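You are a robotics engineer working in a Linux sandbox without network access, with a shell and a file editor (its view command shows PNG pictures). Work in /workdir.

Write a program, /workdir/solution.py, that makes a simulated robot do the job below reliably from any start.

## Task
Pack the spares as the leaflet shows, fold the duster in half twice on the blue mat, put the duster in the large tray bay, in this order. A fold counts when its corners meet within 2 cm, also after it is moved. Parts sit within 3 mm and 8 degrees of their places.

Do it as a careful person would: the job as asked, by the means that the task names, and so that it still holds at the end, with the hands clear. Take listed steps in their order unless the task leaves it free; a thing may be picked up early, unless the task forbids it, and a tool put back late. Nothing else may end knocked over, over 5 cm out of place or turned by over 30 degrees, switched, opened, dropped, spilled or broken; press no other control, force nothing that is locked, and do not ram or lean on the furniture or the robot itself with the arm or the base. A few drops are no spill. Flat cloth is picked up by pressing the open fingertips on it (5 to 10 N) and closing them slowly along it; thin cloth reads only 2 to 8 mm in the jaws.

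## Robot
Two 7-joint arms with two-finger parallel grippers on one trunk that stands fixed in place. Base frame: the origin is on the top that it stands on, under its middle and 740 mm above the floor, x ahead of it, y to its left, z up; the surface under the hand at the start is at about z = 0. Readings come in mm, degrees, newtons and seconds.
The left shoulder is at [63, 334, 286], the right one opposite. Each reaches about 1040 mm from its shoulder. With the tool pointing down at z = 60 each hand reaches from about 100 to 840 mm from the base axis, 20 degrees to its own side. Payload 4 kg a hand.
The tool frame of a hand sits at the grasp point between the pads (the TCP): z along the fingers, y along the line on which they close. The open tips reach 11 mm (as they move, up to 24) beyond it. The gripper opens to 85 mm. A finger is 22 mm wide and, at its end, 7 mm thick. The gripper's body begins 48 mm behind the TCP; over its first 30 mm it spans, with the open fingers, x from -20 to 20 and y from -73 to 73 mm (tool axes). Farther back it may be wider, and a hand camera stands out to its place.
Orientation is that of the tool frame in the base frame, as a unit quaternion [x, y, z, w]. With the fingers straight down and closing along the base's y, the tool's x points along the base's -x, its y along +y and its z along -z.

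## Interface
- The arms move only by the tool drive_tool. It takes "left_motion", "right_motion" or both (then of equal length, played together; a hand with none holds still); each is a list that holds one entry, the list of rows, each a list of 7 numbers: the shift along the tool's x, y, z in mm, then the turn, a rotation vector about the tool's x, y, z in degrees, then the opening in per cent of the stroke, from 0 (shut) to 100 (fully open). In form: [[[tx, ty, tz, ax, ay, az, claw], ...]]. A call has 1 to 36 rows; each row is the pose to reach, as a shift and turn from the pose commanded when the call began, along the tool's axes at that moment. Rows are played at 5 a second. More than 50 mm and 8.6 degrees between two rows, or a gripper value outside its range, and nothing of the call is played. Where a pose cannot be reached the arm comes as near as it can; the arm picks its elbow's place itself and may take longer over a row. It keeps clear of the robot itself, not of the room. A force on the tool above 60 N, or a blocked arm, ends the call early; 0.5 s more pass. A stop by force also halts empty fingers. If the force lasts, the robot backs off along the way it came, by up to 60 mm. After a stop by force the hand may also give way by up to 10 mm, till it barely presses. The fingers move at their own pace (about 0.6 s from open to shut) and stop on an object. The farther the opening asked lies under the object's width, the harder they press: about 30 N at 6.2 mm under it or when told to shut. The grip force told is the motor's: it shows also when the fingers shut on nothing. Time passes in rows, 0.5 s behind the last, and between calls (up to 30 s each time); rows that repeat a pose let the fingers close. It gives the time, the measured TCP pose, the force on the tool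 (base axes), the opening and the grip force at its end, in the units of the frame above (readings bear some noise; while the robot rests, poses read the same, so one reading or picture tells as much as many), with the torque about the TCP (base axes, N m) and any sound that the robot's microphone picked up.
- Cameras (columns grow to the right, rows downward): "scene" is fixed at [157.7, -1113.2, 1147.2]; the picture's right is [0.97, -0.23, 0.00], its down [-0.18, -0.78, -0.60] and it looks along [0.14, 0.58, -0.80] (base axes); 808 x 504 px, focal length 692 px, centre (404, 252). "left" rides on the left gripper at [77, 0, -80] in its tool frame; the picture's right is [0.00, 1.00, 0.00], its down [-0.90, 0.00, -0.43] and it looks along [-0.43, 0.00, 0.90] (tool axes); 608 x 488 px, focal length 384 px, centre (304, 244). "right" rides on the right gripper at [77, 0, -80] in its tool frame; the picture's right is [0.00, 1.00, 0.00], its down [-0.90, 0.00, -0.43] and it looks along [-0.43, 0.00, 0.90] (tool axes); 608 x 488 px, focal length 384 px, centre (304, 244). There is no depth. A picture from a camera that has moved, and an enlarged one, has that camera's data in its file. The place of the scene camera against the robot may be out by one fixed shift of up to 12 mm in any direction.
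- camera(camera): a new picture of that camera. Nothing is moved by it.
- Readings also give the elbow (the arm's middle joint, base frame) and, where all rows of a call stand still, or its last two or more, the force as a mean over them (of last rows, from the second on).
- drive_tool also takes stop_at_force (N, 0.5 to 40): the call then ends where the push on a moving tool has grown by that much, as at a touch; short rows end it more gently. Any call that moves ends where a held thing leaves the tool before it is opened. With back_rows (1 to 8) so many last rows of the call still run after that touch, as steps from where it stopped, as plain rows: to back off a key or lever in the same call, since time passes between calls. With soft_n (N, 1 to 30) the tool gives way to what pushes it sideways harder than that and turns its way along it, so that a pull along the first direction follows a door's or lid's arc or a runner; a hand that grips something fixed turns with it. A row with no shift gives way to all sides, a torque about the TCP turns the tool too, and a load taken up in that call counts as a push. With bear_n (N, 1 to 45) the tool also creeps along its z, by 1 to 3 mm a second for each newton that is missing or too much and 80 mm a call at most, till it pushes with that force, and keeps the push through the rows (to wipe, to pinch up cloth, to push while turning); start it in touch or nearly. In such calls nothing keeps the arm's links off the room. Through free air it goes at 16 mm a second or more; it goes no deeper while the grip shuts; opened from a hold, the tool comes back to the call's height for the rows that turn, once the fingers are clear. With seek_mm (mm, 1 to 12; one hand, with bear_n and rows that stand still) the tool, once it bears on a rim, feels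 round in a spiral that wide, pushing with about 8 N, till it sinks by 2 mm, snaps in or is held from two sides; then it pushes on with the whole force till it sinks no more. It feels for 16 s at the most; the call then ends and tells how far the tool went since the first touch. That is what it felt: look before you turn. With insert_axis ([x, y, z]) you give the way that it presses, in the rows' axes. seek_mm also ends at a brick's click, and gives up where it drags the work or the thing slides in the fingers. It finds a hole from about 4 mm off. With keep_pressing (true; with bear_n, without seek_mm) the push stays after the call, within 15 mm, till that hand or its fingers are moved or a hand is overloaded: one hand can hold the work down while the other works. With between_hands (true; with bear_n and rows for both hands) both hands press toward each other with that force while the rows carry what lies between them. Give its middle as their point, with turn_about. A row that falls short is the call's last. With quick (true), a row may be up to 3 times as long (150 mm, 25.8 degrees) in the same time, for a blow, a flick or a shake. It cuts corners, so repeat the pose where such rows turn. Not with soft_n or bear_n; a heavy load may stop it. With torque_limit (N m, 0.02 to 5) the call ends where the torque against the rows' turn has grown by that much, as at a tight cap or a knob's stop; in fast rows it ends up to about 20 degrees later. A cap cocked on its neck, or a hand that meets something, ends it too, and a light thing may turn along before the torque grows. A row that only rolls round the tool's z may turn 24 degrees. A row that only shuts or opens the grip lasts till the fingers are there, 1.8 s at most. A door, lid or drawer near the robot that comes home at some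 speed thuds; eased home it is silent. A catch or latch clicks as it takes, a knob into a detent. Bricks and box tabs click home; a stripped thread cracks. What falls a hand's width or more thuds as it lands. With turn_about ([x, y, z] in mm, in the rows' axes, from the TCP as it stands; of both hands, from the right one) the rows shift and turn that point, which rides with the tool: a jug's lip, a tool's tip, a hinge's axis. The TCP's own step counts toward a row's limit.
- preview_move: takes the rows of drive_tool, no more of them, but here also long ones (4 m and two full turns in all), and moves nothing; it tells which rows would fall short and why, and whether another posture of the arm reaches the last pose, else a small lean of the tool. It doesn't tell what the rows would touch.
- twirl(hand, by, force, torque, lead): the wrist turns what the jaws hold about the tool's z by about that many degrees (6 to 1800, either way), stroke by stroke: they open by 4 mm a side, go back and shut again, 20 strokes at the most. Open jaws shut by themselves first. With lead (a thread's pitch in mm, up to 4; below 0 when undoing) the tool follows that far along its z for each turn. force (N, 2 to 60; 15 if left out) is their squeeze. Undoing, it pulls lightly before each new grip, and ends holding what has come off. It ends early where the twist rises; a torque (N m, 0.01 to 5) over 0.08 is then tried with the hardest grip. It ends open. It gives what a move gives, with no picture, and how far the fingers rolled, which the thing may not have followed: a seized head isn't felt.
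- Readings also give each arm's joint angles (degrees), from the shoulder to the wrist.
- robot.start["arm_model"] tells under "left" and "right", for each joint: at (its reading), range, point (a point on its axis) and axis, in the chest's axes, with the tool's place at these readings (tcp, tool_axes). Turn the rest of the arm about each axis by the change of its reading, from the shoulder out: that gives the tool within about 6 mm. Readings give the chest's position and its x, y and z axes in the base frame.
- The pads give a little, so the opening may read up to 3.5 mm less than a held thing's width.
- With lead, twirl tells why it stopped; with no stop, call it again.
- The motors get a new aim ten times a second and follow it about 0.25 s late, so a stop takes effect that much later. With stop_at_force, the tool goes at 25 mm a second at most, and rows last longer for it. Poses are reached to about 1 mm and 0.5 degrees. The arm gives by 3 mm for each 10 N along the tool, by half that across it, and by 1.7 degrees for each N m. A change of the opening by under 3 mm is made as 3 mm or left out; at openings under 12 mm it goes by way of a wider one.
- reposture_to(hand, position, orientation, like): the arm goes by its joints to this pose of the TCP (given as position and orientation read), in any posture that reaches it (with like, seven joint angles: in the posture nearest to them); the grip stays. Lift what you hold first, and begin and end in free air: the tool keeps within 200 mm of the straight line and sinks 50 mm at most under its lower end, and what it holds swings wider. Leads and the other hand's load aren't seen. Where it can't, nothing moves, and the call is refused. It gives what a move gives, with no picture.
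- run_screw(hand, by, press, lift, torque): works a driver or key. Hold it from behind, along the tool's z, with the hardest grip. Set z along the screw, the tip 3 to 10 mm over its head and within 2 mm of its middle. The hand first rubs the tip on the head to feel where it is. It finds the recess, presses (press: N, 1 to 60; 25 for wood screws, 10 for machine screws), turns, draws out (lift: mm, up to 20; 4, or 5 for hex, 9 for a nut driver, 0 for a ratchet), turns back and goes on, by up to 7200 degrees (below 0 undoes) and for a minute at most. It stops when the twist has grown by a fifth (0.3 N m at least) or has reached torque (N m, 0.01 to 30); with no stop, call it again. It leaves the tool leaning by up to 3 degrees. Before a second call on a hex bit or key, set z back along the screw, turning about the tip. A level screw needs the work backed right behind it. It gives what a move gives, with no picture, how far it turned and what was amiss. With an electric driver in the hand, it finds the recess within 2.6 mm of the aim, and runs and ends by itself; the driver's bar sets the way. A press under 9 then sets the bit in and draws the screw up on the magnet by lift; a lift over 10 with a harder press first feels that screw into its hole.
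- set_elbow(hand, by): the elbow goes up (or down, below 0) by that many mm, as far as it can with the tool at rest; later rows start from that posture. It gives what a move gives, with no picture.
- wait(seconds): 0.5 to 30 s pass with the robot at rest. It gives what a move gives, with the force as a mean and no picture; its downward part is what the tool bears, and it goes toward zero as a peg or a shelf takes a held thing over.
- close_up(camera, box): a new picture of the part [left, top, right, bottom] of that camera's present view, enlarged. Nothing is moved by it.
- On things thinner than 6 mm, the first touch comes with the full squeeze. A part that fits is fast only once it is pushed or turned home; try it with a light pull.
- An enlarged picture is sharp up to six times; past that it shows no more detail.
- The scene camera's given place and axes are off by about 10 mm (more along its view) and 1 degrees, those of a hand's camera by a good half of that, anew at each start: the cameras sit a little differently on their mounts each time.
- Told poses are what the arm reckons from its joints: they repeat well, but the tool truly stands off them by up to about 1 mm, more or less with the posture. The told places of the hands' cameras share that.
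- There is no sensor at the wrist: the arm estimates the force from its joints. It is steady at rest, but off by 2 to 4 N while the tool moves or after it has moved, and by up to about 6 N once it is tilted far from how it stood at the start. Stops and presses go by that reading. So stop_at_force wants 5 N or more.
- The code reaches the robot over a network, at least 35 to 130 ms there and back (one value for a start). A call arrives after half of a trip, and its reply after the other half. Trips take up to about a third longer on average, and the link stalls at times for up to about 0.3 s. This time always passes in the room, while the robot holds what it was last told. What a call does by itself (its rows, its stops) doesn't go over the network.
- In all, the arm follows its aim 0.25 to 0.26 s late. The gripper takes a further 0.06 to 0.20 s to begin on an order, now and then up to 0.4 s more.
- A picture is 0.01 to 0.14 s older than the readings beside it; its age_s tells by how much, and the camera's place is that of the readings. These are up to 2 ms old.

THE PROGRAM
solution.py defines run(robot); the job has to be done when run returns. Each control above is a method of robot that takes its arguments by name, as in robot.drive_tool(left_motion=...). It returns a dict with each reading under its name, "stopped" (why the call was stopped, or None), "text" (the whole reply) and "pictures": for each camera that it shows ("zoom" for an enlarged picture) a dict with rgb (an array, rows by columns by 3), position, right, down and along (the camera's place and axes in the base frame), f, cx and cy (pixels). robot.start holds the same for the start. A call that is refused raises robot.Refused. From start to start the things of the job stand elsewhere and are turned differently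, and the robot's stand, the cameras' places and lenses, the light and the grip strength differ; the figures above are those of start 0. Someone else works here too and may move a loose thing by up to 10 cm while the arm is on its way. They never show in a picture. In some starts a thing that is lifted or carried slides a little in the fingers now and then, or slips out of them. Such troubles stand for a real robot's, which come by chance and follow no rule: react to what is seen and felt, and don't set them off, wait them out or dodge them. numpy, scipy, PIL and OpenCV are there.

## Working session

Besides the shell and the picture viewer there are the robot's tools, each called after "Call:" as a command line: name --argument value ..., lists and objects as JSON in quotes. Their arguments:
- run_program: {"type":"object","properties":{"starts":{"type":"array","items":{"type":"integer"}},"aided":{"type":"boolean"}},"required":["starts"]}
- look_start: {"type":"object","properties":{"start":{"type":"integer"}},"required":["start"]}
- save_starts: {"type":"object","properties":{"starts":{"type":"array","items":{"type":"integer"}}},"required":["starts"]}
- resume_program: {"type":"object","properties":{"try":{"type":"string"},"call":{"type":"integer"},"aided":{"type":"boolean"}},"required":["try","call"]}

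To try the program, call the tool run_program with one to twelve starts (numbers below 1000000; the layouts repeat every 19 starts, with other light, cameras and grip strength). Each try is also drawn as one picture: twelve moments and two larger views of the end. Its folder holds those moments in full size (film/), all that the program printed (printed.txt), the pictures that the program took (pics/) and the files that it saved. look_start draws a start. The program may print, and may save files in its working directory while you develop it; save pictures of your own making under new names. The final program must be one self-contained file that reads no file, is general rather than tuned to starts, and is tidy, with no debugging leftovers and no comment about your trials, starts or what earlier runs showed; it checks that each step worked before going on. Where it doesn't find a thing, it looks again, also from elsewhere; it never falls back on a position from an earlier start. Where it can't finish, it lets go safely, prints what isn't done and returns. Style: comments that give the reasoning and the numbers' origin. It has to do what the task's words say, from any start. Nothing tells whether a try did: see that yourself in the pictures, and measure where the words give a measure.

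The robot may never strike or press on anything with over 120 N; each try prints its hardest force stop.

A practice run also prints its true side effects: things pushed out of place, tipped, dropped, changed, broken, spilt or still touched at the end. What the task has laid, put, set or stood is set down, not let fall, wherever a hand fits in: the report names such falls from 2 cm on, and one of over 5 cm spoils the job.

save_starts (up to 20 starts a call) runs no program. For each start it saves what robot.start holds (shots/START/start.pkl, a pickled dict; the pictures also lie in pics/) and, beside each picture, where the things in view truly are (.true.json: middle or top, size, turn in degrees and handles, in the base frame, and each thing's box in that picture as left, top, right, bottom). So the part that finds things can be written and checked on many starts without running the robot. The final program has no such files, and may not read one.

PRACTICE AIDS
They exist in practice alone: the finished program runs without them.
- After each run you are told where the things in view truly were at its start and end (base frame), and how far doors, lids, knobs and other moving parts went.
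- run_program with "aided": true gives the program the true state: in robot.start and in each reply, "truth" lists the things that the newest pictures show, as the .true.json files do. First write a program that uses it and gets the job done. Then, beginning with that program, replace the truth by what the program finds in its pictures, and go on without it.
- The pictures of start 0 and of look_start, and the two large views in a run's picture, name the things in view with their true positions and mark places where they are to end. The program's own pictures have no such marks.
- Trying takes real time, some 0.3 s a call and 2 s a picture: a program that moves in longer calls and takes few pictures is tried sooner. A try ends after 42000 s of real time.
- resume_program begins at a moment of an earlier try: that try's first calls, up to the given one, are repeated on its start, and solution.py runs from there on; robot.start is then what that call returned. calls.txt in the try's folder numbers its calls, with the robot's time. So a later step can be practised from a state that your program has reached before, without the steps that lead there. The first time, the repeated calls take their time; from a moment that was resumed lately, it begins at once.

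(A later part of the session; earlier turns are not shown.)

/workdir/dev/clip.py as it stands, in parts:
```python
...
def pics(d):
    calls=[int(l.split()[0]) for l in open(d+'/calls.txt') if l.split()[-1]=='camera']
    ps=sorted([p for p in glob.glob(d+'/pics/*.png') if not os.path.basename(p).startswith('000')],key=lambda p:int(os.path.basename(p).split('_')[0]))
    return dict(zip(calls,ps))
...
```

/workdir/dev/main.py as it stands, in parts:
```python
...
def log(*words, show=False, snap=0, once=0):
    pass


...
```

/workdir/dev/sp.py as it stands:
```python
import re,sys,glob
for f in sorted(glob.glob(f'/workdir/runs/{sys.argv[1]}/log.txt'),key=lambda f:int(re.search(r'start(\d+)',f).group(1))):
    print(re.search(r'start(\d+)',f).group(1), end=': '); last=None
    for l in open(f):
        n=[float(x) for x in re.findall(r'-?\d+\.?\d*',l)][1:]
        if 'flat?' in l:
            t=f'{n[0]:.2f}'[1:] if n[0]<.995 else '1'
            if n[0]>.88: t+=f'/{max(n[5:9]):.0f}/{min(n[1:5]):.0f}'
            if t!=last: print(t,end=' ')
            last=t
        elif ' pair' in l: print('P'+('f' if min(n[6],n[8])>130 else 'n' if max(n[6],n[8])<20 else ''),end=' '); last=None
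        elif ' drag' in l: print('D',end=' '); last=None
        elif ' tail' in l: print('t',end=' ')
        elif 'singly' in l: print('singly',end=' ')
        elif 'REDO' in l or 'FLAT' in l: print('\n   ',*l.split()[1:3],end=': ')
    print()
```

```bash
cd /workdir; for s in 44 45 46 47 48 49; do echo "=== $s"; sed -n '/FLAT/,$p' runs/198_start$s/log.txt | grep -v -E 'truth|patted|smoothed|\?\?' | cut -c1-190; done
```

```text
=== 44
[157]  FLAT 382 161,-82,5 161,193,3 -116,192,3 -112,-80,4 |390
[165]   pinched ('l', 29, 2.0) ('r', 30, 2.5)
[168]   held 2 2.5
[173]  measure [277.5 139.  271.1 127.5] [5.  4.1 0.9 4.5] 10.84 True 178,139,4 173,140,7 -100,158,9 -97,156,9 |279
[175]   corner 0 [179.  143.5] [174.1 139.4] [179.1 138.5] 178,139,4 173,140,7 -100,158,9 -97,156,9 |279
[177]   corner 1 [-97.9 162.8] [-97.6 159.1] [-98.6 158.3] 178,139,4 173,140,7 -100,158,9 -97,156,9 |279
[177]  HALF [ 5.  -0.6  3.5  0. ]
[184]   taken 61 15.85 4 141,108,18 131,122,23 -100,158,9 -97,156,9 |246
[190]   turned 35 -110,151,27 -118,156,13 -102,160,5 -98,158,4 |27
[200]   corner 1 [-97.9 162.8] [-120.5  160.1] [-122.2  158.8] -123,160,14 -122,161,6 -102,160,5 -98,158,4 |27
[202]  measure [146.5 140.2 143.3 140.6] [ 4.4  2.2 20.4  1.5] 18.62 True -123,160,14 -122,161,6 -102,160,5 -98,158,4 |27
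[204]   corner 1 [-119.6  164.3] [-120.1  159.8] [-121.4  158.3] -123,160,14 -122,161,6 -102,160,5 -98,158,4 |27
[204]  APART left 1.91 4.52 9.58 -123,160,14 -122,161,6 -102,160,5 -98,158,4 |27
[206]  measure [146.1 139.  144.4 140.9] [ 4.1  2.2 19.2  2.2] 18 True -123,160,14 -122,161,6 -102,160,5 -98,158,4 |27
[212]   arched -123,160,14 -122,161,6 -102,160,5 -98,158,4 |27
[215]   taken 77 0 10 -121,161,18 -122,161,5 -102,161,5 -98,158,4 |27
[218]   gate 6 122,43,11 124,38,4 139,33,4 142,29,4 |25
[219]   landed 6 122,43,11 124,38,4 139,33,4 142,29,4 |25
[222]   opened 291,-3,22 286,-8,11 300,-7,6 306,-8,5 |23
[230]  measure [122.3 132.3 134.5 147.3] [ 1.6  6.9 10.5 11.5] 13.64 True 292,-2,21 286,-8,11 300,-7,5 306,-8,5 |22
[232]   corner 1 [285.2  -0.9] [286.3  -9.3] [291.3  -5.3] 292,-2,21 286,-8,11 300,-7,5 306,-8,5 |22
[232]  APART right 6.47 8.52 -17.63 292,-2,21 286,-8,11 300,-7,5 306,-8,5 |22
=== 45
[170]  FLAT 404 160,-62,5 159,198,17 -97,224,1 -109,-49,16 |384
[178]   pinched ('l', 28, 2.0) ('r', 30, 2.0)
[181]   held 2 2
[186]  measure [283.1 136.1 273.4 137.6] [9.6 4.1 1.4 0.7] 7.75 True 172,150,11 159,153,23 -109,156,7 -100,157,4 |282
[188]   corner 0 [172.2 162.1] [154.3 154.2] [172.1 151.1] 172,150,11 159,153,23 -109,156,7 -100,157,4 |282
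[190]   corner 1 [-110.8  160.1] [-108.4  157.8] [-107.8  158.7] 172,150,11 159,153,23 -109,156,7 -100,157,4 |282
[190]  HALF [17.9 -3.2 12.5  0. ]
[195]   evened 0 [ 8.  -0.8] 173,151,8 164,151,21 -105,159,6 -100,157,4 |278
[197]  measure [279.2 134.3 273.4 138.8] [5.2 3.9 1.9 0.4] 3.79 True 173,151,8 164,151,21 -105,159,6 -100,157,4 |278
[199]   corner 0 [172.2 159.1] [164.7 151.9] [172.6 152.1] 173,151,8 164,151,21 -105,159,6 -100,157,4 |278
[201]   corner 1 [-107.   162.3] [-104.9  160.2] [-104.   161.3] 173,151,8 164,151,21 -105,159,6 -100,157,4 |278
[201]  HALF [7.8 0.3 5.5 0. ]
[208]   taken 61 14.06 3.2 132,130,21 117,152,41 -105,159,7 -100,157,4 |239
[214]   turned 35 -103,150,22 -107,157,6 -106,160,5 -101,156,4 |20
[224]   corner 1 [-107.   162.3] [-103.6  157.3] [-107.5  160.3] -104,157,19 -109,159,6 -106,160,5 -101,156,4 |15
[229]   drawn [-6.5  4.9] -109,161,18 -110,161,5 -106,160,5 -101,156,4 |17
[231]   corner 1 [-107.   162.3] [-108.2  161.8] [-108.5  163.7] -109,161,18 -110,161,5 -106,160,5 -101,156,4 |17
[233]  measure [142.2 144.2 141.6 139.6] [3.  1.6 7.9 1.3] 5.96 True -109,161,18 -110,161,5 -106,160,5 -101,156,4 |17
[235]   corner 1 [-111.5  166. ] [-108.3  161. ] [-108.1  163.4] -109,161,18 -110,161,5 -106,160,5 -101,156,4 |17
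[235]  APART left 2.43 5.99 12.47 -109,161,18 -110,161,5 -106,160,5 -101,156,4 |17
[237]  measure [142.1 144.3 141.9 139.7] [3.6 2.1 7.1 1.2] 5.51 True -109,161,18 -110,161,5 -106,160,5 -101,156,4 |17
[242]   arched -109,161,18 -110,161,5 -106,160,5 -101,156,4 |17
[245]   taken 77 0 6.8 -108,158,19 -110,159,6 -109,159,5 -101,156,4 |17
[248]   gate 6.4 113,30,16 110,25,6 112,25,5 114,21,4 |15
[249]   landed 6.4 113,30,16 110,25,6 112,25,5 114,21,4 |15
[252]   opened 307,-3,19 298,-8,8 298,-7,6 302,-8,5 |16
[260]  measure [138.5 144.5 133.8 136.3] [3.2 7.9 2.9 1.2] 4.99 True 306,-3,20 297,-8,8 297,-6,6 301,-8,5 |17
[262]   corner 1 [298.2   0.1] [306.2  -6.5] [298.6  -8.4] 306,-3,20 297,-8,8 297,-6,6 301,-8,5 |17
[262]  APART right 7.78 10.44 8.61 306,-3,20 297,-8,8 297,-6,6 301,-8,5 |17
=== 46
[170]  FLAT 402 164,-80,4 171,194,9 -88,215,1 -108,-56,4 |388
[178]   pinched ('l', 28, 2.1) ('r', 29, 2.1)
[181]   held 2.1 2.1
[186]  measure [280.9 141.1 275.4 137. ] [6.9 7.7 1.4 0.9] 5.12 True 177,152,8 169,152,13 -101,160,4 -98,157,4 |277
[188]   corner 0 [173.6 159.2] [165.  152.5] [173.4 151.2] 177,152,8 169,152,13 -101,160,4 -98,157,4 |277
[190]   corner 1 [-107.2  165.3] [-102.4  160.4] [-103.7  158.3] 177,152,8 169,152,13 -101,160,4 -98,157,4 |277
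[190]  HALF [ 8.4 -1.1  5.9  0. ]
[197]   taken 61 13.71 5.6 124,128,44 112,144,46 -101,160,4 -98,157,4 |231
[203]   turned 35 -102,150,17 -104,162,11 -101,159,4 -98,157,4 |16
[213]   corner 1 [-107.2  165.3] [-100.1  161.1] [-106.7  162.3] -97,163,16 -104,163,11 -101,159,5 -98,157,4 |14
[218]   drawn [-10.1   4. ] -103,167,15 -107,165,9 -103,160,4 -98,157,4 |16
[220]   corner 1 [-107.2  165.3] [-106.9  165.1] [-109.7  163.9] -103,167,15 -107,165,9 -103,160,4 -98,157,4 |16
[222]  measure [141.9 148.5 139.7 140.8] [ 3.3  3.6 11.2  1.1] 8.83 True -103,167,15 -107,165,9 -103,160,4 -98,157,4 |16
[224]   corner 1 [-111.4  171.2] [-106.4  165.8] [-109.7  163.6] -103,167,15 -107,165,9 -103,160,4 -98,157,4 |16
[224]  APART left 3.95 7.38 20.52 -103,167,15 -107,165,9 -103,160,4 -98,157,4 |16
[226]  measure [142.7 148.8 139.6 139.9] [ 3.5  4.1 11.   0.7] 8.34 True -103,167,15 -107,165,9 -103,160,4 -98,157,4 |16
[232]   arched -103,167,15 -107,165,9 -103,160,4 -98,157,4 |16
[235]   taken 77 0 8 -97,166,15 -103,164,10 -103,159,5 -98,157,4 |14
[238]   gate 7.3 154,39,13 147,38,10 149,32,5 146,29,4 |16
[239]   landed 7.7 154,39,13 147,38,10 149,32,5 146,29,4 |16
[242]   opened 321,5,17 313,2,11 314,-2,6 311,-5,5 |18
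[250]  measure [122.9 145.6 119.6 143.7] [3.3 4.2 3.5 2.6] 4.29 True 321,5,17 313,2,11 315,-2,6 311,-5,5 |18
[252]   corner 1 [312.4   6.5] [320.2   4. ] [312.6   1.5] 321,5,17 313,2,11 315,-2,6 311,-5,5 |18
[252]  APART right 8.07 8.22 18.37 321,5,17 313,2,11 315,-2,6 311,-5,5 |18
[252]  REDO 572
=== 47
[192]  FLAT 447 159,-68,4 142,202,2 -132,185,4 -107,-76,28 |386
[200]   pinched ('l', 28, 2.0) ('r', 32, 2.7)
[203]   held 2 2.3
[208]  measure [279.8 140.6 276.4 133.1] [6.4 5.  2.  3.4] 4.51 True 170,144,4 167,154,4 -107,158,5 -103,156,4 |278
[210]   corner 0 [168.3 154.2] [164.8 150.8] [163.3 152.3] 170,144,4 167,154,4 -107,158,5 -103,156,4 |278
[212]   corner 1 [-111.5  157.5] [-109.1  155.1] [-108.5  156. ] 170,144,4 167,154,4 -107,158,5 -103,156,4 |278
[212]  HALF [0. 0. 0. 0.]
[219]   taken 61 19 2.7 125,133,32 126,147,44 -107,158,5 -103,156,4 |237
[226]   turned 20 -114,143,25 -121,161,16 -107,159,5 -103,156,4 |27
[236]   corner 1 [-111.5  157.5] [-124.8  146.4] [-122.4  158.6] -123,149,14 -121,161,16 -107,159,5 -103,156,4 |23
[241]   drawn [-0.  11.3] -120,159,15 -118,170,15 -107,160,5 -103,156,4 |23
[243]   corner 1 [-111.5  157.5] [-121.7  156.8] [-120.4  167.1] -120,159,15 -118,170,15 -107,160,5 -103,156,4 |23
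[245]  measure [141.1 154.4 145.8 141.9] [ 2.5  2.5 17.7  0.7] 14.86 True -120,159,15 -118,170,15 -107,160,5 -103,156,4 |23
[247]   corner 1 [-122.9  171.4] [-121.5  156.1] [-119.8  166.6] -120,159,15 -118,170,15 -107,160,5 -103,156,4 |23
[247]  APART left 10.61 15.32 32.26 -120,159,15 -118,170,15 -107,160,5 -103,156,4 |23
[249]  measure [141.1 154.2 145.8 141.1] [ 3.2  2.4 17.6  1. ] 14.77 True -120,159,15 -118,170,15 -107,160,5 -103,156,4 |23
[254]   arched -120,159,15 -118,170,15 -107,160,5 -103,156,4 |23
[257]   taken 77 0 6.6 -120,159,15 -124,168,15 -111,160,5 -105,157,4 |24
[260]   gate 6.6 119,32,12 108,37,11 121,27,4 123,24,4 |20
[261]   landed 6.6 119,32,12 108,37,11 121,27,4 123,24,4 |20
[264]   opened 306,3,19 292,4,16 304,0,6 307,-2,5 |20
[272]  measure [156.8 150.8 117.6 138.5] [ 9.6  5.8 12.   1.7] 10.05 True 304,3,19 291,3,16 304,-1,6 305,-2,5 |19
[272]  REDO 613
=== 48
[144]  FLAT 341 151,-81,7 155,197,11 -106,208,14 -121,-62,19 |386
[152]   pinched ('l', 28, 4.4) ('r', 30, 1.9)
[155]   held 1.9 1.9
[160]  measure [287.5 135.1 272.2 134.1] [7.2 8.2 1.7 1.4] 5.99 True 171,146,5 160,151,16 -108,154,17 -101,160,4 |280
[162]   corner 0 [175. 150.] [161.2 148.5] [173.1 143.1] 171,146,5 160,151,16 -108,154,17 -101,160,4 |280
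[164]   corner 1 [-112.3  159.4] [-106.1  151.6] [-98.8 158.2] 171,146,5 160,151,16 -108,154,17 -101,160,4 |280
[164]  HALF [12.  -5.   7.1  6.9]
[169]   evened 0 [ 7.3 -0.7] 171,146,5 165,150,14 -106,157,18 -101,160,4 |277
[171]  measure [284.1 133.9 272.1 136. ] [5.9 6.6 1.6 0.7] 4.41 True 171,146,5 165,150,14 -106,157,18 -101,160,4 |277
[173]   corner 0 [174.9 149.3] [167.2 146.7] [173.1 144.4] 171,146,5 165,150,14 -106,157,18 -101,160,4 |277
[175]   corner 1 [-108.9  159.9] [-103.5  154.2] [-97.5 158.7] 171,146,5 165,150,14 -106,157,18 -101,160,4 |277
[175]  HALF [ 6.  -2.1  5.9  4.7]
[182]   taken 61 15.25 3.3 133,125,13 116,139,36 -106,157,18 -101,160,4 |240
[188]   turned 35 -101,151,14 -103,158,12 -108,158,13 -103,160,4 |13
[198]   corner 1 [-108.9  159.9] [-98.3 148.8] [-106.5  155.4] -108,148,11 -101,160,9 -109,158,11 -103,160,4 |15
[203]   drawn [-14.   10.7] -114,161,15 -108,168,10 -113,160,8 -103,160,4 |16
[205]   corner 1 [-108.9  159.9] [-107.6  158.6] [-106.3  166.4] -114,161,15 -108,168,10 -113,160,8 -103,160,4 |16
[207]  measure [135.7 144.  141.6 137.9] [ 3.3  3.5 10.1  2.1] 8.39 True -114,161,15 -108,168,10 -113,160,8 -103,160,4 |16
[209]   corner 1 [-111.7  165.8] [-108.   159.9] [-106.2  166. ] -114,161,15 -108,168,10 -113,160,8 -103,160,4 |16
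[209]  APART left 6.28 6.97 14.2 -114,161,15 -108,168,10 -113,160,8 -103,160,4 |16
[211]  measure [135.6 143.7 141.7 137. ] [ 3.1  3.7 10.4  1.6] 8.42 True -114,161,15 -108,168,10 -113,160,8 -103,160,4 |16
[216]   arched -114,161,15 -108,168,10 -113,160,8 -103,160,4 |16
[219]   taken 77 0 5.9 -110,160,17 -106,167,11 -112,159,9 -103,160,4 |15
[222]   gate 5.9 121,31,11 126,35,8 123,28,5 123,25,4 |12
[223]   landed 5.2 121,31,11 126,35,8 123,28,5 123,25,4 |12
[226]   opened 306,-1,21 310,5,14 304,-3,12 302,-6,5 |17
[234]  measure [131.6 144.  135.8 139. ] [1.9 3.6 8.6 0.4] 6.57 False 305,-1,21 309,6,14 303,-3,13 301,-5,5 |17
[236]   corner 1 [303.5   2.4] [304.9  -3.8] [309.    3.3] 305,-1,21 309,6,14 303,-3,13 301,-5,5 |17
[236]  APART right 8.19 6.37 16.53 305,-1,21 309,6,14 303,-3,13 301,-5,5 |17
=== 49
[120]  FLAT 287 161,-82,4 181,184,8 -87,195,4 -92,-67,4 |372
[128]   pinched ('l', 28, 4.8) ('r', 30, 6.4)
[131]   held 2.3 2.3
[136]  measure [283.7 130.7 273.6 128.2] [10.6 11.9  1.4  5.6] 9.1 True 161,153,13 179,129,4 -85,146,7 -110,148,13 |290
[138]   corner 0 [170.8 150.7] [177.4 128.2] [157.8 150.6] 161,153,13 179,129,4 -85,146,7 -110,148,13 |290
[140]   corner 1 [-112.8  158.4] [-85.7 141.7] [-110.7  144.9] 161,153,13 179,129,4 -85,146,7 -110,148,13 |290
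[140]  HALF [-20.2  21.8 -25.1   2.5]
[145]   evened 1 [-18.3  -1. ] 161,153,13 173,135,4 -101,154,8 -110,150,9 |284
[147]  measure [282.4 136.  274.1 128.9] [ 8.  11.   0.4  5.2] 8.07 True 161,153,13 173,135,4 -101,154,8 -110,150,9 |284
[149]   corner 0 [168.6 151.9] [170.8 134.3] [158.5 150.1] 161,153,13 173,135,4 -101,154,8 -110,150,9 |284
[151]   corner 1 [-113.7  158.9] [-103.8  150.5] [-111.1  147.9] 161,153,13 173,135,4 -101,154,8 -110,150,9 |284
[151]  HALF [-12.7  15.5  -7.2  -2.8]
[156]   evened 1 [-10.1  -0.8] 161,154,11 166,141,7 -109,150,7 -110,152,5 |277
[158]  measure [277.  136.1 273.5 130.2] [5.  9.5 2.6 4. ] 7.46 True 161,154,11 166,141,7 -109,150,7 -110,152,5 |277
[160]   corner 0 [164.2 154.4] [164.6 139.1] [159.2 151.5] 161,154,11 166,141,7 -109,150,7 -110,152,5 |277
[162]   corner 1 [-112.7  158.1] [-110.6  148.7] [-111.2  150.1] 161,154,11 166,141,7 -109,150,7 -110,152,5 |277
[162]  HALF [-5.6 12.3 -0.5 -0.8]
[169]   taken 61 22.52 10.3 140,125,18 94,131,43 -109,150,7 -110,152,5 |252
[177]   taken 74 0 7.1 127,121,4 92,150,40 -109,150,7 -110,152,5 |240
[183]   turned 35 -110,154,6 -95,153,7 -110,151,6 -110,152,4 |16
[193]   corner 1 [-112.7  158.1] [-116.   153.2] [-117.7  152.1] -117,154,7 -108,155,6 -110,151,6 -111,152,4 |9
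[195]  measure [130.1 144.2 138.5 135. ] [ 1.1  2.6 14.7  5.6] 13.32 True -117,154,7 -108,155,6 -110,151,6 -111,152,4 |9
[197]   corner 1 [-110.3  157.5] [-116.   153.1] [-118.   151.3] -117,154,7 -108,155,6 -110,151,6 -111,152,4 |9
[197]  APART left 2.69 7.25 18.45 -117,154,7 -108,155,6 -110,151,6 -111,152,4 |9
[199]  measure [126.8 142.7 139.  138.7] [ 1.8  1.8 14.9  6.4] 11.65 True -117,154,7 -108,155,6 -110,151,6 -111,152,4 |9
[204]   arched -117,154,7 -108,155,6 -110,151,6 -111,152,4 |9
[207]   taken 77 0 5.3 -113,151,7 -107,155,6 -109,152,6 -110,152,4 |7
[210]   gate 4.8 119,31,4 125,31,7 123,27,6 93,26,8 |32
[211]   landed 5.3 119,31,4 125,31,7 123,27,6 93,26,8 |32
[214]   opened 302,2,8 308,3,7 312,2,7 285,-4,12 |28
[222]  measure [144.8 142.9 130.6 135.2] [1.8 9.4 6.8 1. ] 7 True 302,2,7 307,4,6 312,2,6 285,-3,11 |28
[224]   corner 1 [281.7   5.6] [301.6   2.3] [285.2  -3.7] 302,2,7 307,4,6 312,2,6 285,-3,11 |28
[224]  APART right 17.44 20.16 19.77 302,2,7 307,4,6 312,2,6 285,-3,11 |28
[224]  REDO 510
```

```bash
cd /workdir; for s in 51 52 53 54 55; do echo "=== $s"; sed -n '/FLAT/,$p' runs/198_start$s/log.txt | grep -v -E 'truth|patted|smoothed|\?\?' | cut -c1-190; done; python dev/sp.py '198_*' | tail -30
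```

```text
=== 51
[167]  FLAT 408 171,-36,4 198,237,2 -64,225,1 -101,2,4 |381
[175]   pinched ('l', 29, 2.0) ('r', 29, 2.0)
[178]   held 2 2
[183]  measure [277.1 137.4 274.2 137.4] [4.4 4.7 1.  0.5] 2.74 True 171,155,7 167,159,8 -106,159,8 -106,158,4 |277
[185]   corner 0 [168.6 159.9] [165.4 156.9] [168.  152.9] 171,155,7 167,159,8 -106,159,8 -106,158,4 |277
[187]   corner 1 [-108.5  161.3] [-106.6  157.8] [-108.1  155.8] 171,155,7 167,159,8 -106,159,8 -106,158,4 |277
[187]  HALF [ 2.6 -3.9  1.8  0. ]
[194]   taken 61 17.38 3.5 134,134,29 102,146,45 -106,157,8 -106,158,4 |243
[200]   turned 35 -123,151,15 -111,160,8 -106,157,6 -106,158,4 |21
[210]   corner 1 [-108.5  161.3] [-118.4  161.9] [-122.6  153.4] -122,162,4 -103,155,7 -105,158,6 -106,158,4 |20
[212]  measure [136.3 146.1 149.8 139.7] [ 1.7  4.  13.2  1.1] 11.1 True -122,162,4 -103,155,7 -105,158,6 -106,158,4 |20
[217]   corner 1 [-120.6  165.4] [-121.9  161.7] [-123.   160.1] -122,162,4 -103,155,7 -105,158,6 -106,158,4 |20
[217]  APART left 1.92 3.98 20.28 -122,162,4 -103,155,7 -105,158,6 -106,158,4 |20
[219]  measure [136.6 145.2 149.5 139. ] [ 2.3  3.5 13.4  1.6] 11.19 True -122,162,4 -103,155,7 -105,158,6 -106,158,4 |20
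[225]   arched -122,162,4 -103,155,7 -105,158,6 -106,158,4 |20
[228]   taken 77 0 7.5 -118,160,4 -103,155,7 -106,158,6 -106,158,4 |15
[231]   gate 7.2 117,31,4 133,22,8 130,25,5 126,25,4 |18
[232]   landed 7.2 117,31,4 133,22,8 130,25,5 126,25,4 |18
[235]   opened 302,-4,21 313,-7,17 316,-1,9 311,-2,5 |18
[243]  measure [134.2 136.1 139.3 139.8] [0.8 2.6 3.5 0.5] 3.16 True 302,-4,21 312,-6,18 315,0,9 310,-2,5 |18
[245]   corner 1 [302.3   2.1] [301.9  -5.4] [310.8  -1. ] 302,-4,21 312,-6,18 315,0,9 310,-2,5 |18
[245]  APART right 9.85 7.51 3.53 302,-4,21 312,-6,18 315,0,9 310,-2,5 |18
=== 52
[116]  FLAT 282 194,-68,4 195,207,1 -76,215,1 -75,-57,4 |391
[124]   pinched ('l', 28, 1.9) ('r', 30, 1.9)
[127]   held 1.9 1.9
[132]  measure [278.2 138.1 277.1 137.8] [5.7 1.3 2.  0.9] 3.3 True 171,157,6 164,159,7 -107,159,14 -100,155,10 |278
[134]   corner 0 [170.6 159.1] [164.5 156.1] [168.5 155.1] 171,157,6 164,159,7 -107,159,14 -100,155,10 |278
[136]   corner 1 [-107.6  158.2] [-107.   157.6] [-109.1  156.7] 171,157,6 164,159,7 -107,159,14 -100,155,10 |278
[136]  HALF [ 4.  -1.   2.8  0. ]
[143]   taken 61 16.45 8 139,126,27 125,134,44 -107,159,14 -100,155,10 |249
[144]   !! left F [-3.9  6.4 16.1]
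[151]   taken 74 0 8.4 125,122,27 108,137,44 -107,158,14 -100,155,10 |235
[159]   taken 67 0 3 137,132,14 129,152,19 -107,159,13 -100,155,10 |246
[165]   turned 35 -92,156,20 -76,159,23 -107,159,12 -101,156,9 |33
[175]   corner 1 [-107.6  158.2] [-107.4  157.9] [-101.1  161.2] -100,163,8 -77,161,10 -107,159,8 -101,157,6 |31
[177]  measure [131.6 144.3 140.3 139.4] [2.1 4.1 6.9 1.7] 4.78 True -100,163,8 -77,161,10 -107,159,8 -101,157,6 |31
[179]   corner 1 [-106.4  162.5] [-105.7  158.5] [-101.4  161.3] -100,163,8 -77,161,10 -107,159,8 -101,157,6 |31
[179]  APART left 5.15 4.1 15.23 -100,163,8 -77,161,10 -107,159,8 -101,157,6 |31
[181]  measure [132.  143.6 139.7 139.1] [3.  3.5 6.4 1.2] 4.26 True -100,163,8 -77,161,10 -107,159,8 -101,157,6 |31
[186]   arched -100,163,8 -77,161,10 -107,159,8 -101,157,6 |31
[189]   taken 77 0 8 -99,159,13 -80,159,13 -108,159,9 -101,157,6 |28
[192]   gate 7.6 142,35,12 144,31,26 133,32,6 137,27,5 |23
[193]   landed 7.6 142,35,12 144,31,26 133,32,6 137,27,5 |23
[196]   opened 311,2,18 327,6,21 304,4,12 303,-1,9 |28
[204]  measure [136.  144.5 133.6 137.7] [0.7 6.6 2.8 0.5] 4.54 True 312,3,19 326,6,22 303,4,12 303,-1,9 |27
[206]   corner 1 [301.4   8.8] [310.9   1.4] [303.1   1.7] 312,3,19 326,6,22 303,4,12 303,-1,9 |27
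[206]  APART right 7.81 12.08 11.42 312,3,19 326,6,22 303,4,12 303,-1,9 |27
=== 53
[85]  FLAT 188 158,-80,4 170,182,11 -102,191,4 -100,-72,5 |375
[93]   pinched ('l', 29, 6.5) ('r', 29, 7.5)
[96]   held 2.5 2.8
[101]  measure [277.2 139.2 274.3 132. ] [11.1  7.5  1.1  1.1] 9.01 True 174,132,16 177,126,13 -88,145,6 -100,155,12 |278
[103]   corner 0 [175.5 145.7] [174.8 126.8] [170.2 134. ] 174,132,16 177,126,13 -88,145,6 -100,155,12 |278
[105]   corner 1 [-101.1  164.3] [-89.  146.1] [-100.   155.7] 174,132,16 177,126,13 -88,145,6 -100,155,12 |278
[105]  HALF [ -5.    6.9 -11.6   8.8]
[110]   evened 1 [-4.8  3.9] 174,132,16 177,126,13 -90,149,7 -100,157,8 |279
[112]  measure [277.7 140.2 273.5 131.7] [10.8  7.8  1.3  0.7] 9.06 True 174,132,16 177,126,13 -90,149,7 -100,157,8 |279
[114]   corner 0 [175.4 145.5] [175.1 126.8] [171.6 133.2] 174,132,16 177,126,13 -90,149,7 -100,157,8 |279
[116]   corner 1 [-101.6  165.6] [-98.2 158.7] [-100.5  157.6] 174,132,16 177,126,13 -90,149,7 -100,157,8 |279
[116]  HALF [-3.9  6.1 -1.6 -3.2]
[123]   taken 61 21.46 3.5 123,113,34 117,128,43 -90,149,7 -100,157,8 |229
[130]   turned 20 -95,146,7 -109,143,4 -91,150,6 -100,158,5 |19
[140]   corner 1 [-101.6  165.6] [-72.9 117.3] [-98.9 160. ] -96,152,6 -110,144,4 -92,150,6 -100,158,4 |19
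[146]   corner 1 [-101.6  165.6] [-72.  116.7] [-99.9 159. ] -94,154,6 -109,145,4 -92,150,6 -100,158,4 |18
[152]  measure [145.4 137.5 131.3 138.7] [1.4 9.2 0.6 5. ] 7.64 True -93,154,6 -107,145,4 -92,150,6 -100,158,4 |18
[154]   corner 1 [-109.   160.4] [-75.9 113.3] [-99.5 160. ] -93,154,6 -107,145,4 -92,150,6 -100,158,4 |18
[154]  APART left 52.29 57.53 3.8 -93,154,6 -107,145,4 -92,150,6 -100,158,4 |18
[156]  measure [146.4 137.8 131.2 138.4] [1.3 9.9 1.  4.4] 8.07 True -93,154,6 -107,145,4 -92,150,6 -100,158,4 |18
[161]   arched -93,154,6 -107,145,4 -92,150,6 -100,158,4 |18
[164]   taken 77 0 6.5 -97,144,8 -109,140,4 -90,149,8 -99,157,10 |21
[167]   gate 5.5 119,18,8 105,12,6 117,15,7 99,24,6 |22
[168]   landed 6.5 119,18,8 105,12,6 117,15,7 99,24,6 |22
[171]   opened 311,-18,8 299,-25,8 307,-20,8 286,-17,8 |25
[179]  measure [147.5 136.6 143.8 137.5] [3.1 1.2 3.5 3.9] 13.29 False 309,-19,9 298,-26,8 305,-21,8 285,-17,8 |24
[181]   corner 1 [285.9 -18.2] [332.5 -60.9] [286.3 -17.1] 309,-19,9 298,-26,8 305,-21,8 285,-17,8 |24
[181]  APART right 63.69 63.26 31.7 309,-19,9 298,-26,8 305,-21,8 285,-17,8 |24
[181]  REDO 398
=== 54
[79]  FLAT 180 156,-84,12 163,191,4 -110,192,4 -109,-66,4 |384
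[87]   pinched ('l', 28, 2.0) ('r', 30, 2.0)
[90]   held 2 2
[95]  measure [276.2 139.  279.1 135.4] [4.8 4.5 1.7 0.5] 3.32 True 169,156,4 166,157,7 -105,158,7 -104,155,5 |274
[97]   corner 0 [169.3 155.8] [165.  153.1] [167.7 152.3] 169,156,4 166,157,7 -105,158,7 -104,155,5 |274
[99]   corner 1 [-106.9  157.9] [-104.2  155.1] [-106.   153.9] 169,156,4 166,157,7 -105,158,7 -104,155,5 |274
[99]  HALF [0. 0. 0. 0.]
[106]   taken 61 19 3.6 139,128,4 135,156,35 -105,158,7 -104,155,5 |246
[113]   turned 20 -38,154,12 -120,157,4 -105,158,6 -104,155,4 |82
[123]   corner 1 [-106.9  157.9] [-98.3 150.4] [-119.4  156.2] -106,150,11 -119,160,4 -105,158,6 -104,155,4 |18
[128]   drawn [-11.7   7.5] -115,161,11 -126,166,4 -112,161,4 -104,155,4 |24
[130]   corner 1 [-106.9  157.9] [-104.3  160.4] [-126.3  161.8] -115,161,11 -126,166,4 -112,161,4 -104,155,4 |24
[132]  measure [139.8 145.  148.5 138.2] [ 2.9  4.5 13.6  1.4] 10.75 True -115,161,11 -126,166,4 -112,161,4 -104,155,4 |24
[134]   corner 1 [-122.7  165.6] [-103.9  160.6] [-126.   161.4] -115,161,11 -126,166,4 -112,161,4 -104,155,4 |24
[134]  APART left 22.15 19.46 20.99 -115,161,11 -126,166,4 -112,161,4 -104,155,4 |24
[136]  measure [140.  145.2 148.3 138.2] [ 3.3  3.8 14.   1. ] 11.04 True -115,161,11 -126,166,4 -112,161,4 -104,155,4 |24
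[141]   arched -115,161,11 -126,166,4 -112,161,4 -104,155,4 |24
[144]   taken 77 0 7.3 -111,163,15 -122,165,4 -108,161,5 -104,155,4 |21
[147]   gate 6.7 129,32,9 123,34,4 138,27,6 138,19,4 |21
[148]   landed 6.7 129,32,9 123,34,4 138,27,6 138,19,4 |21
[151]   opened 312,6,19 304,10,5 318,5,6 319,1,5 |18
[159]  measure [127.8 146.7 134.6 134.9] [5.4 5.4 7.2 3.5] 10.49 False 307,7,18 300,10,5 314,5,6 314,1,5 |16
[161]   corner 1 [300.1  13.4] [306.1   4.9] [298.2   8.5] 307,7,18 300,10,5 314,5,6 314,1,5 |16
[161]  APART right 8.69 10.44 15.13 307,7,18 300,10,5 314,5,6 314,1,5 |16
=== 55
[84]  FLAT 187 159,-83,4 157,191,7 -117,192,4 -111,-67,4 |390
[92]   pinched ('l', 28, 2.1) ('r', 30, 2.1)
[95]   held 2.1 2.1
[100]  measure [291.3 134.2 271.  146.9] [18.4  4.1  1.   0.8] 12.45 True 161,165,16 173,142,10 -100,159,11 -115,152,12 |288
[102]   corner 0 [174.2 178.2] [170.2 142. ] [156.2 166.2] 161,165,16 173,142,10 -100,159,11 -115,152,12 |288
[104]   corner 1 [-116.4  158. ] [-101.6  158.6] [-115.4  152.1] 161,165,16 173,142,10 -100,159,11 -115,152,12 |288
[104]  HALF [-12.3  25.1 -14.2  -5.5]
[109]   evened 1 [-14.7  -0.7] 160,166,16 163,155,10 -113,154,10 -115,154,8 |278
[111]  measure [280.4 137.9 272.1 137.3] [11.3  2.6  2.7  1.9] 8.37 True 160,166,16 163,155,10 -113,154,10 -115,154,8 |278
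[113]   corner 0 [162.5 178.2] [160.  155.9] [156. 166.] 160,166,16 163,155,10 -113,154,10 -115,154,8 |278
[115]   corner 1 [-117.1  157.2] [-114.1  154.7] [-115.3  154.3] 160,166,16 163,155,10 -113,154,10 -115,154,8 |278
[115]  HALF [-3.2 10.4 -1.5 -2.5]
[122]   taken 61 21.03 4.4 120,143,25 120,152,26 -113,154,9 -115,154,8 |236
[128]   turned 35 -74,138,40 -121,137,19 -113,154,8 -114,154,7 |55
[138]   corner 1 [-117.1  157.2] [-119.6  151.8] [-128.8  138.9] -122,144,4 -128,137,6 -113,154,7 -114,154,5 |23
[140]  measure [137.7 136.3 139.8 142.3] [ 0.3 10.  12.4  2.4] 12.04 True -122,144,4 -128,137,6 -113,154,7 -114,154,5 |23
[142]   corner 1 [-128.9  155.4] [-116.8  154.5] [-128.5  138.8] -122,144,4 -128,137,6 -113,154,7 -114,154,5 |23
[142]  APART left 19.54 12.13 -1.41 -122,144,4 -128,137,6 -113,154,7 -114,154,5 |23
[144]  measure [138.4 135.6 138.8 143.3] [ 0.5 10.2 11.6  2.6] 11.6 True -122,144,4 -128,137,6 -113,154,7 -114,154,5 |23
[149]   arched -122,144,4 -128,137,6 -113,154,7 -114,154,5 |23
[152]   taken 77 0 6.9 -124,142,4 -130,136,7 -115,155,6 -115,155,5 |24
[155]   gate 6.9 137,29,6 128,24,4 142,33,6 137,34,4 |16
[156]   landed 6.9 137,29,6 128,24,4 142,33,6 137,34,4 |16
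[159]   opened 306,-11,7 303,-16,10 312,-1,8 306,-2,7 |18
[165]  REDO 356
44: .22 D t .43 P .44 .48 P .52 .67 P .67 .82 P .82 .98/10/262 1/6/264 
    FLAT 382: 
45: .22 D t .36 P .45 .92/16/244 .93/9/243 .93/6/242 .93/7/244 Pf .93/7/244 .95/9/252 .96/7/252 Pf .96/7/252 .96/12/256 .96/5/251 .97/6/261 
    FLAT 404: 
46: .23 D t .38 Pf .40 .45 P .43 .98/11/249 Pf .98/11/249 .98/13/259 1/6/265 
    FLAT 402: 
    REDO 572: 
47: .23 D t .43 P .46 .91/22/230 .86 P .86 .95/13/248 1/14/267 .99/40/267 .98/42/262 Pf .98/42/262 1/28/270 1/28/268 1/30/262 Pf 1/30/262 1/24/269 1/10/271 1/8/271 
    FLAT 447: 
    REDO 613: 
48: .23 D t .40 P .42 .91/18/221 P .91/18/221 .96/11/247 .99/7/248 .99/4/255 Pf .99/4/255 1/12/263 1/2/266 
    FLAT 341: 
49: .22 D t .17 D t .45 P .43 .73 P .73 .95/7/259 .96/7/260 
    FLAT 287: 
    REDO 510: 
50: .22 D .17 D t .26 D t .40 P .40 .50 P .52 .77 P .77 singly t .41 P .49 .95/11/243 .95/7/244 
    REDO 533: 
51: .22 D t .43 P .47 .85 P .85 .97/16/254 .99/16/259 .99/12/258 .99/12/259 Pf .99/12/259 .96/15/230 1/12/250 .98/8/249 
    FLAT 408: 
52: .22 D t .43 P .46 .75 P .75 .97/12/254 1/9/271 1/5/268 
    FLAT 282: 
53: .22 D t .45 P .52 .96/9/261 .96/6/260 
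    FLAT 188: 
    REDO 398: 
54: .22 D t .50 P .56 1/6/261 
    FLAT 180: 
55: .23 D t .48 P .53 1/9/268 1/4/266 
    FLAT 187: 
    REDO 356: 
```

```bash
cd /workdir; cat dev/src/f_outline.py
cp -r dev/src dev/src_ctx22
```

```text
# --------------------------------------------------------------------------- the duster's shape

TUCK = 15.0   # from this shortfall on, a corner that is tucked under is not got out by patting


class Corner:
    """A tip of the silhouette: where it is, the ways its two edges run, the angle between them, and
    how like a square corner of one flat layer it is (0 to 1). A place on a hem may stand in for the
    corner that lies `short` mm farther on."""

    def __init__(self, place, edges, angle, clean, short=0.0):
        self.place, self.edges, self.angle, self.clean, self.short = place, edges, angle, clean, short

    def among(self, places):
        return any(np.hypot(*(self.place - p)[:2]) < 35 for p in places)


class Outline:
    """The duster's silhouette on the level z: `points` in the base frame, anticlockwise, a millimetre apart."""
    HALF = 400

    def __init__(self, view, z):
        self.view, self.frame = view, Frame(view.place, 0)
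        cover = np.uint8(self.plan(view.colour("orange"), z) > 0.5)
        blobs = cv2.findContours(cv2.morphologyEx(cover, cv2.MORPH_OPEN, np.ones((3, 3), np.uint8)),
                                 cv2.RETR_EXTERNAL, cv2.CHAIN_APPROX_NONE)[0]
        blob = max(blobs, key=cv2.contourArea, default=None)
        self.area = 0.0 if blob is None else cv2.contourArea(blob)
        if self.area < 3500:   # the oil dropper has its colour too, but even a tight wad is larger
            self.area = 0.0
            return
        self.mask = cv2.drawContours(np.zeros_like(cover), [blob], 0, 1, -1) > 0
        ring = blob[:, 0, ::-1] - float(self.HALF)
        ring = ring if cv2.contourArea(np.float32(ring), oriented=True) > 0 else ring[::-1]
        ring = ndimage.gaussian_filter1d(ring, 1.2, axis=0, mode="wrap")
        run = np.r_[0, np.cumsum(np.linalg.norm(np.diff(ring, axis=0), axis=1))]
        self.points = self.frame(*(np.interp(np.arange(run[-1]), run, x) for x in ring.T), z)
        self.middle = self.frame(*(np.argwhere(self.mask).mean(axis=0) - self.HALF), z)
        x, y = view.project(self.points).T
        # Shut fingers reach up to row 310 in the middle of the picture, their knuckles to row 420.
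        self.whole = bool(np.all((abs(x - 304) < 298) & (y > 5) & (y < np.clip(250 + abs(x - 304), 304, 410))))
        # Where the cloth slopes, its nap shines pale; the edge of a layer casts a shadow.
        depth, light = (cv2.GaussianBlur(self.plan(image, z), (0, 0), 1.5) for image in (view.rg - view.bg, view.light))
        self.flat = self.mask & (depth > np.percentile(depth[self.mask], 85) - 0.22) & (np.hypot(*np.gradient(light)) < 0.02)

    def plan(self, image, z):
        return self.view.plan(image, self.frame, z, self.HALF, 1.0)

    def likeness(self, place, inward, angle, radius):
        """How well the cloth round `place` agrees with a flat wedge of that angle: overlap over union."""
        u, v = np.mgrid[-radius:radius + 1, -radius:radius + 1]
        near = np.hypot(u, v) < radius
        wedge = near & (abs(wrap(bearing((u, v)) - inward)) < angle / 2)
        a, b = np.round(self.frame.local(place)).astype(int) + self.HALF
        mask, flat = (np.pad(m, radius)[a:a + len(u), b:b + len(u)] for m in (self.mask, self.flat))
        return (flat & wedge).sum() / (mask & near | wedge).sum()

    def corners(self):
        ahead, back = (np.roll(self.points, k, axis=0) - self.points for k in (-26, 26))
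        angles = (bearing(back.T) - bearing(ahead.T)) % 360
        found = []
        for i in np.flatnonzero((angles == ndimage.minimum_filter1d(angles, 41, mode="wrap")) & (angles < 135)):
            ring = np.roll(self.points, -i, axis=0)
            found.append(Corner(ring[0], [unit(ring[40 * k] - ring[6 * k]) for k in (1, -1)], angles[i],
                                self.likeness(ring[0], bearing(ahead[i]) + angles[i] / 2, 90, 50)))
        return found

    def pairs(self):
        """Places that two hands might take: any two tips, or a clean corner and a place far along its hem.
        The corner at that hem's end is often doubled over, and only falls open if it is left free."""
        corners = self.corners()
        pairs = [(a, b) for a in corners for b in corners if a is not b]
        for corner in (c for c in corners if c.clean > 0.6):
            ring = np.roll(self.points, -np.linalg.norm(self.points - corner.place, axis=1).argmin(), axis=0)
            for k in (1, -1):
                end, held = ring[240 * k % len(ring)], ring[220 * k % len(ring)]
                if np.linalg.norm(end - corner.place) > 232 and self.straight(corner.place, end):
                    back = unit(ring[190 * k] - end)
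                    stand_in = Corner(end, [back], 180, self.likeness(held, bearing(back) - 90 * k, 180, 32), DUSTER - 240)
                    pairs += [(corner, stand_in), (stand_in, corner)]
        return pairs

    def farthest(self, way):
        return self.points[np.argmax(self.points @ way)]

    def straight(self, a, b):
        """Whether the silhouette runs straight from a to b."""
        along = a + np.linspace(0.1, 0.9, 17)[:, None] * (b - a)
        return np.linalg.norm(along[:, None] - self.points, axis=2).min(axis=1).max() < 12

    def edge(self, near, inward):
        """The place by `near` where a finger that comes along `inward` meets the silhouette."""
        way = Frame(near, bearing(inward))
        x, y = way.local(self.points).T
        met = x[(abs(y) < 11) & (abs(x) < 45)]
        return way(np.median(met) if len(met) else 0.0, 0, near[2])

    def quad(self, yaw):
        """Corners of the four straight lines that fit it best, anticlockwise from the one nearest to yaw + 45."""
        centre, _, turn = cv2.minAreaRect(np.float32(self.points[:, :2]))
        lines = []
        for k in range(4):
            side = Frame(centre, yaw + wrap(turn - yaw, 90) + 90 * k)
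            x, y = side.local(self.points).T
            on = self.points[(x > 0.5 * x.max()) & (abs(y) < 0.75 * abs(y).max()), :2]
            dx, dy, x0, y0 = cv2.fitLine(np.float32(on), cv2.DIST_L1, 0, 0.01, 0.001).ravel()
            lines.append((dy, -dx, dx * y0 - dy * x0))
        meets = np.cross(lines, np.roll(lines, -1, axis=0))
        return np.c_[meets[:, :2] / meets[:, 2:], np.full(4, self.points[0, 2])]

    def misfit(self, quad):
        """How far each corner of the quad is from the silhouette, and the silhouette at worst from its sides."""
        sides = np.float32(quad[:, :2])
        return (np.linalg.norm(quad[:, None] - self.points, axis=2).min(axis=1),
                max(abs(cv2.pointPolygonTest(sides, (float(x), float(y)), True)) for x, y, _ in self.points[::3]))

    def curled(self, corner, short):
        """Whether a corner that is `short` of its place is curled up. Its hem then shows as a line some 7 per cent
        darker than the cloth round it, where one that is tucked under leaves only soft shades of 3 per cent."""
        view, frame = self.view, Frame(corner, 0)
        cover = np.uint8(view.plan(view.colour("orange"), frame, corner[2], 70, 1.0) > 0.5)
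        inner = cv2.erode(cover, cv2.getStructuringElement(cv2.MORPH_ELLIPSE, (7, 7)))
        dark = darkness(view.plan(view.light + view.rg, frame, corner[2], 70, 1.0), inner, 3.5, 0.8)
        return np.sort(dark[np.hypot(*np.mgrid[-70:71, -70:71]) < 2 * short + 10])[-8:].mean() > 0.05

    def tucked(self, quad):
        """Whether one of these corners is tucked well under: it is blunt, and no hem shows on it."""
        tips = [corner.place for corner in self.corners() if corner.angle < 110]
        return any(short > TUCK and not self.curled(corner, short) and all(np.linalg.norm(tip - corner) > short + 10 for tip in tips)
                   for corner, short in zip(quad, self.misfit(quad)[0]))


def darkness(light, mask, wide, fine):
    """Within the mask: how much darker each place, blurred by `fine`, is than its surroundings, blurred by `wide`."""
    mask = np.float32(mask)
    wide, fine = (cv2.GaussianBlur(light * mask, (0, 0), s) / (cv2.GaussianBlur(mask, (0, 0), s) + 1e-6) for s in (wide, fine))
    return (wide - fine) * mask


def layers_at(view, frame):
    """Of a stack that fills the quarter u, v < 0 of `frame`: the corner of its top layer, and the corner
    that shows farthest from it, each as (u, v). The edge of a layer shows on the next one as a thin dark line."""
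    half, step = 70, 0.5
    blobs, _ = ndimage.label(view.plan(view.colour("orange"), frame, frame.centre[2] + 7, half, step) > 0.5)
    cover = np.uint8(blobs == np.bincount(blobs.ravel(), blobs.ravel() > 0).argmax())   # not the amber spares beside it
    inner = cv2.erode(cover, np.ones((7, 7), np.uint8))
    dark = darkness(view.plan(view.light + view.rg / 2, frame, frame.centre[2] + 7, half, step), inner, 5, 1)
    # Averaged along either hem, the line has no gaps where the layers touch, and the grain is down to 0.005.
    lines = np.max([ndimage.gaussian_filter(dark, blur) for blur in ((9, 0), (0, 9))], axis=0)
    marks, _ = ndimage.label(lines > 0.019, np.ones((3, 3)))
    spans = np.array([0] + [np.hypot(a.stop - a.start, b.stop - b.start) * step for a, b in ndimage.find_objects(marks)])
    free = (cover > 0) & (spans[marks] < 18)
    # Rays from well inside end where the top layer does.
    ways, reach = np.array([heading(a)[:2] for a in np.arange(0, 91)]), np.arange(0, 100, step)
    cells = (-48 + ways[:, None] * reach[:, None] + half) / step
    ends = ndimage.median_filter(reach[ndimage.map_coordinates(free, cells.T, order=0).argmin(axis=0)], 5)
    rim = -48 + ways * ends[:, None]
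    cloth = np.argwhere(cover) * step - half
    top, tips = rim[rim.sum(axis=1).argmax()], cloth[(cloth @ [[1, 1, 0.4], [0.4, 1, 1]]).argmax(axis=0)]
    return top, tips[np.linalg.norm(tips - top, axis=1).argmax()]


def lengths(quad):
    """Of a quad's sides: far, left, near, right."""
    return np.linalg.norm(quad - np.roll(quad, -1, axis=0), axis=1)


def outward(quad, k):
    """The way that halves a quad's corner."""
    return unit(unit(quad[k] - quad[k ^ 1]) + unit(quad[k] - quad[3 - k]))
```

```bash
cd /workdir; cat dev/clip.py | head -60; grep -n "BAY_\|TRAY_" dev/src/a_head.py; ls runs/198_start51 runs/198_start51/pics | tail -30; cat dev/mont.py
```

```text
import sys,glob,json,os,pickle,re,numpy as np,cv2
sys.path.insert(0,'/workdir/dev'); import main as M
from PIL import Image
def pics(d):
    calls=[int(l.split()[0]) for l in open(d+'/calls.txt') if l.split()[-1]=='camera']
    ps=sorted([p for p in glob.glob(d+'/pics/*.png') if not os.path.basename(p).startswith('000')],key=lambda p:int(os.path.basename(p).split('_')[0]))
    return dict(zip(calls,ps))
def view(d,p):
    b=pickle.load(open(d+'/bench.pkl','rb')); h='left' if 'left' in os.path.basename(p) else 'right'
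    j=json.load(open(p[:-4]+'.json')); j['rgb']=np.array(Image.open(p).convert('RGB'))
    return M.View(j,b['mount'][h],b['white'][h]),b,h
if __name__=='__main__':
  for d in [d for g in sys.argv[1].split(',') for d in sorted(glob.glob('/workdir/runs/'+g))]:
    m=pics(d); cs=sorted({int(l[1:l.index(']')]) for l in open(d+'/log.txt') if ' truth ' in l}); R=[]
    for c in cs[::max(len(cs)//10,1)]:
        if c not in m or 'scene' in m[c]: continue
        v,b,h=view(d,m[c]); o=(v.bg<-0.75)&(v.rg>0.3); w=(abs(v.bg+.4)<.15)&(abs(v.rg-.2)<.15)
        if o.sum()>3000 and h=='left': R.append((np.median(v.rg[o]),np.median(v.bg[o]),(v.rgb[o][:,0]>251).mean(),np.percentile(v.bg[w],3),np.percentile(v.rg[w],97),(v.rgb[w][:,0]>251).mean()))
    if R: R=np.array(R); print(d[-11:],np.round(b['white']['left'],2),'rg %.2f..%.2f bg %.2f..%.2f clip %.2f | wood bg %.2f rg %.2f clip %.2f'%(R[:,0].min(),R[:,0].max(),R[:,1].min(),R[:,1].max(),R[:,2].max(),R[:,3].min(),R[:,4].max(),R[:,5].max()))
22:TRAY_HALF = (113.0, 165.0)
23:TRAY_FLOOR, TRAY_RIM = 4.0, 24.0
24:BAY_CENTRE, BAY_HALF = (0.0, -64.0), (110.0, 95.0)
222_left.json
222_left.png
224_left.json
224_left.png
226_left.json
226_left.png
234_scene.json
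234_scene.png
240_scene.json
240_scene.png
250_left.json
250_left.png
252_left.json
252_left.png
257_left.json
257_left.png
260_left.json
260_left.png
270_scene.json
270_scene.png
273_scene.json
273_scene.png
277_scene.json
277_scene.png
283_right.json
283_right.png
285_right.json
285_right.png
287_right.json
287_right.png
import sys,glob,os
from PIL import Image,ImageDraw
# usage: mont.py out cols scale files...
out,cols,sc=sys.argv[1],int(sys.argv[2]),float(sys.argv[3]); fs=sys.argv[4:]
ims=[Image.open(f).convert('RGB') for f in fs]
w=int(max(i.size[0] for i in ims)*sc);h=int(max(i.size[1] for i in ims)*sc)
M=Image.new('RGB',(w*cols,h*((len(ims)+cols-1)//cols)))
for j,(i,f) in enumerate(zip(ims,fs)):
    i=i.resize((int(i.size[0]*sc),int(i.size[1]*sc)),Image.LANCZOS); ImageDraw.Draw(i).text((3,3),os.path.basename(f)[:-4],fill=(255,255,0))
    M.paste(i,((j%cols)*w,(j//cols)*h))
M.save(out)
```

```bash
cd /workdir; cat > dev/bay.py <<'E'
import sys,glob,os; sys.path.insert(0,'dev')
from clip import *
fs=[];gs=[]
for d in [d for g in sys.argv[1].split(',') for d in sorted(glob.glob('/workdir/runs/'+g))]:
    L=open(d+'/log.txt').read().split('\n'); m=pics(d)
    for i,l in enumerate(L):
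        if 'APART right' in l:
            c=int(l[1:l.index(']')]); k=max(x for x in m if x<=c and 'scene' not in m[x]); k2=max(x for x in m if x<k and 'scene' not in m[x])
            fs.append(m[k]); gs.append(m[k2]); print(d[-11:],m[k][-14:],l)
os.system('python dev/mont.py tmp/bay_c.png 3 1 '+' '.join(fs))
os.system('python dev/mont.py tmp/bay_w.png 3 1 '+' '.join(gs))
E
python dev/bay.py '198_*'
```

```text
198_start44 /273_right.png [232]  APART right 6.47 8.52 -17.63 292,-2,21 286,-8,11 300,-7,5 306,-8,5 |22
198_start45 /303_right.png [262]  APART right 7.78 10.44 8.61 306,-3,20 297,-8,8 297,-6,6 301,-8,5 |17
198_start46 /293_right.png [252]  APART right 8.07 8.22 18.37 321,5,17 313,2,11 315,-2,6 311,-5,5 |18
198_start48 /275_right.png [236]  APART right 8.19 6.37 16.53 305,-1,21 309,6,14 303,-3,13 301,-5,5 |17
198_start49 /263_right.png [224]  APART right 17.44 20.16 19.77 302,2,7 307,4,6 312,2,6 285,-3,11 |28
198_start51 /287_right.png [245]  APART right 9.85 7.51 3.53 302,-4,21 312,-6,18 315,0,9 310,-2,5 |18
198_start52 /242_right.png [206]  APART right 7.81 12.08 11.42 312,3,19 326,6,22 303,4,12 303,-1,9 |27
198_start53 /214_right.png [181]  APART right 63.69 63.26 31.7 309,-19,9 298,-26,8 305,-21,8 285,-17,8 |24
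198_start54 /193_right.png [161]  APART right 8.69 10.44 15.13 307,7,18 300,10,5 314,5,6 314,1,5 |16
```

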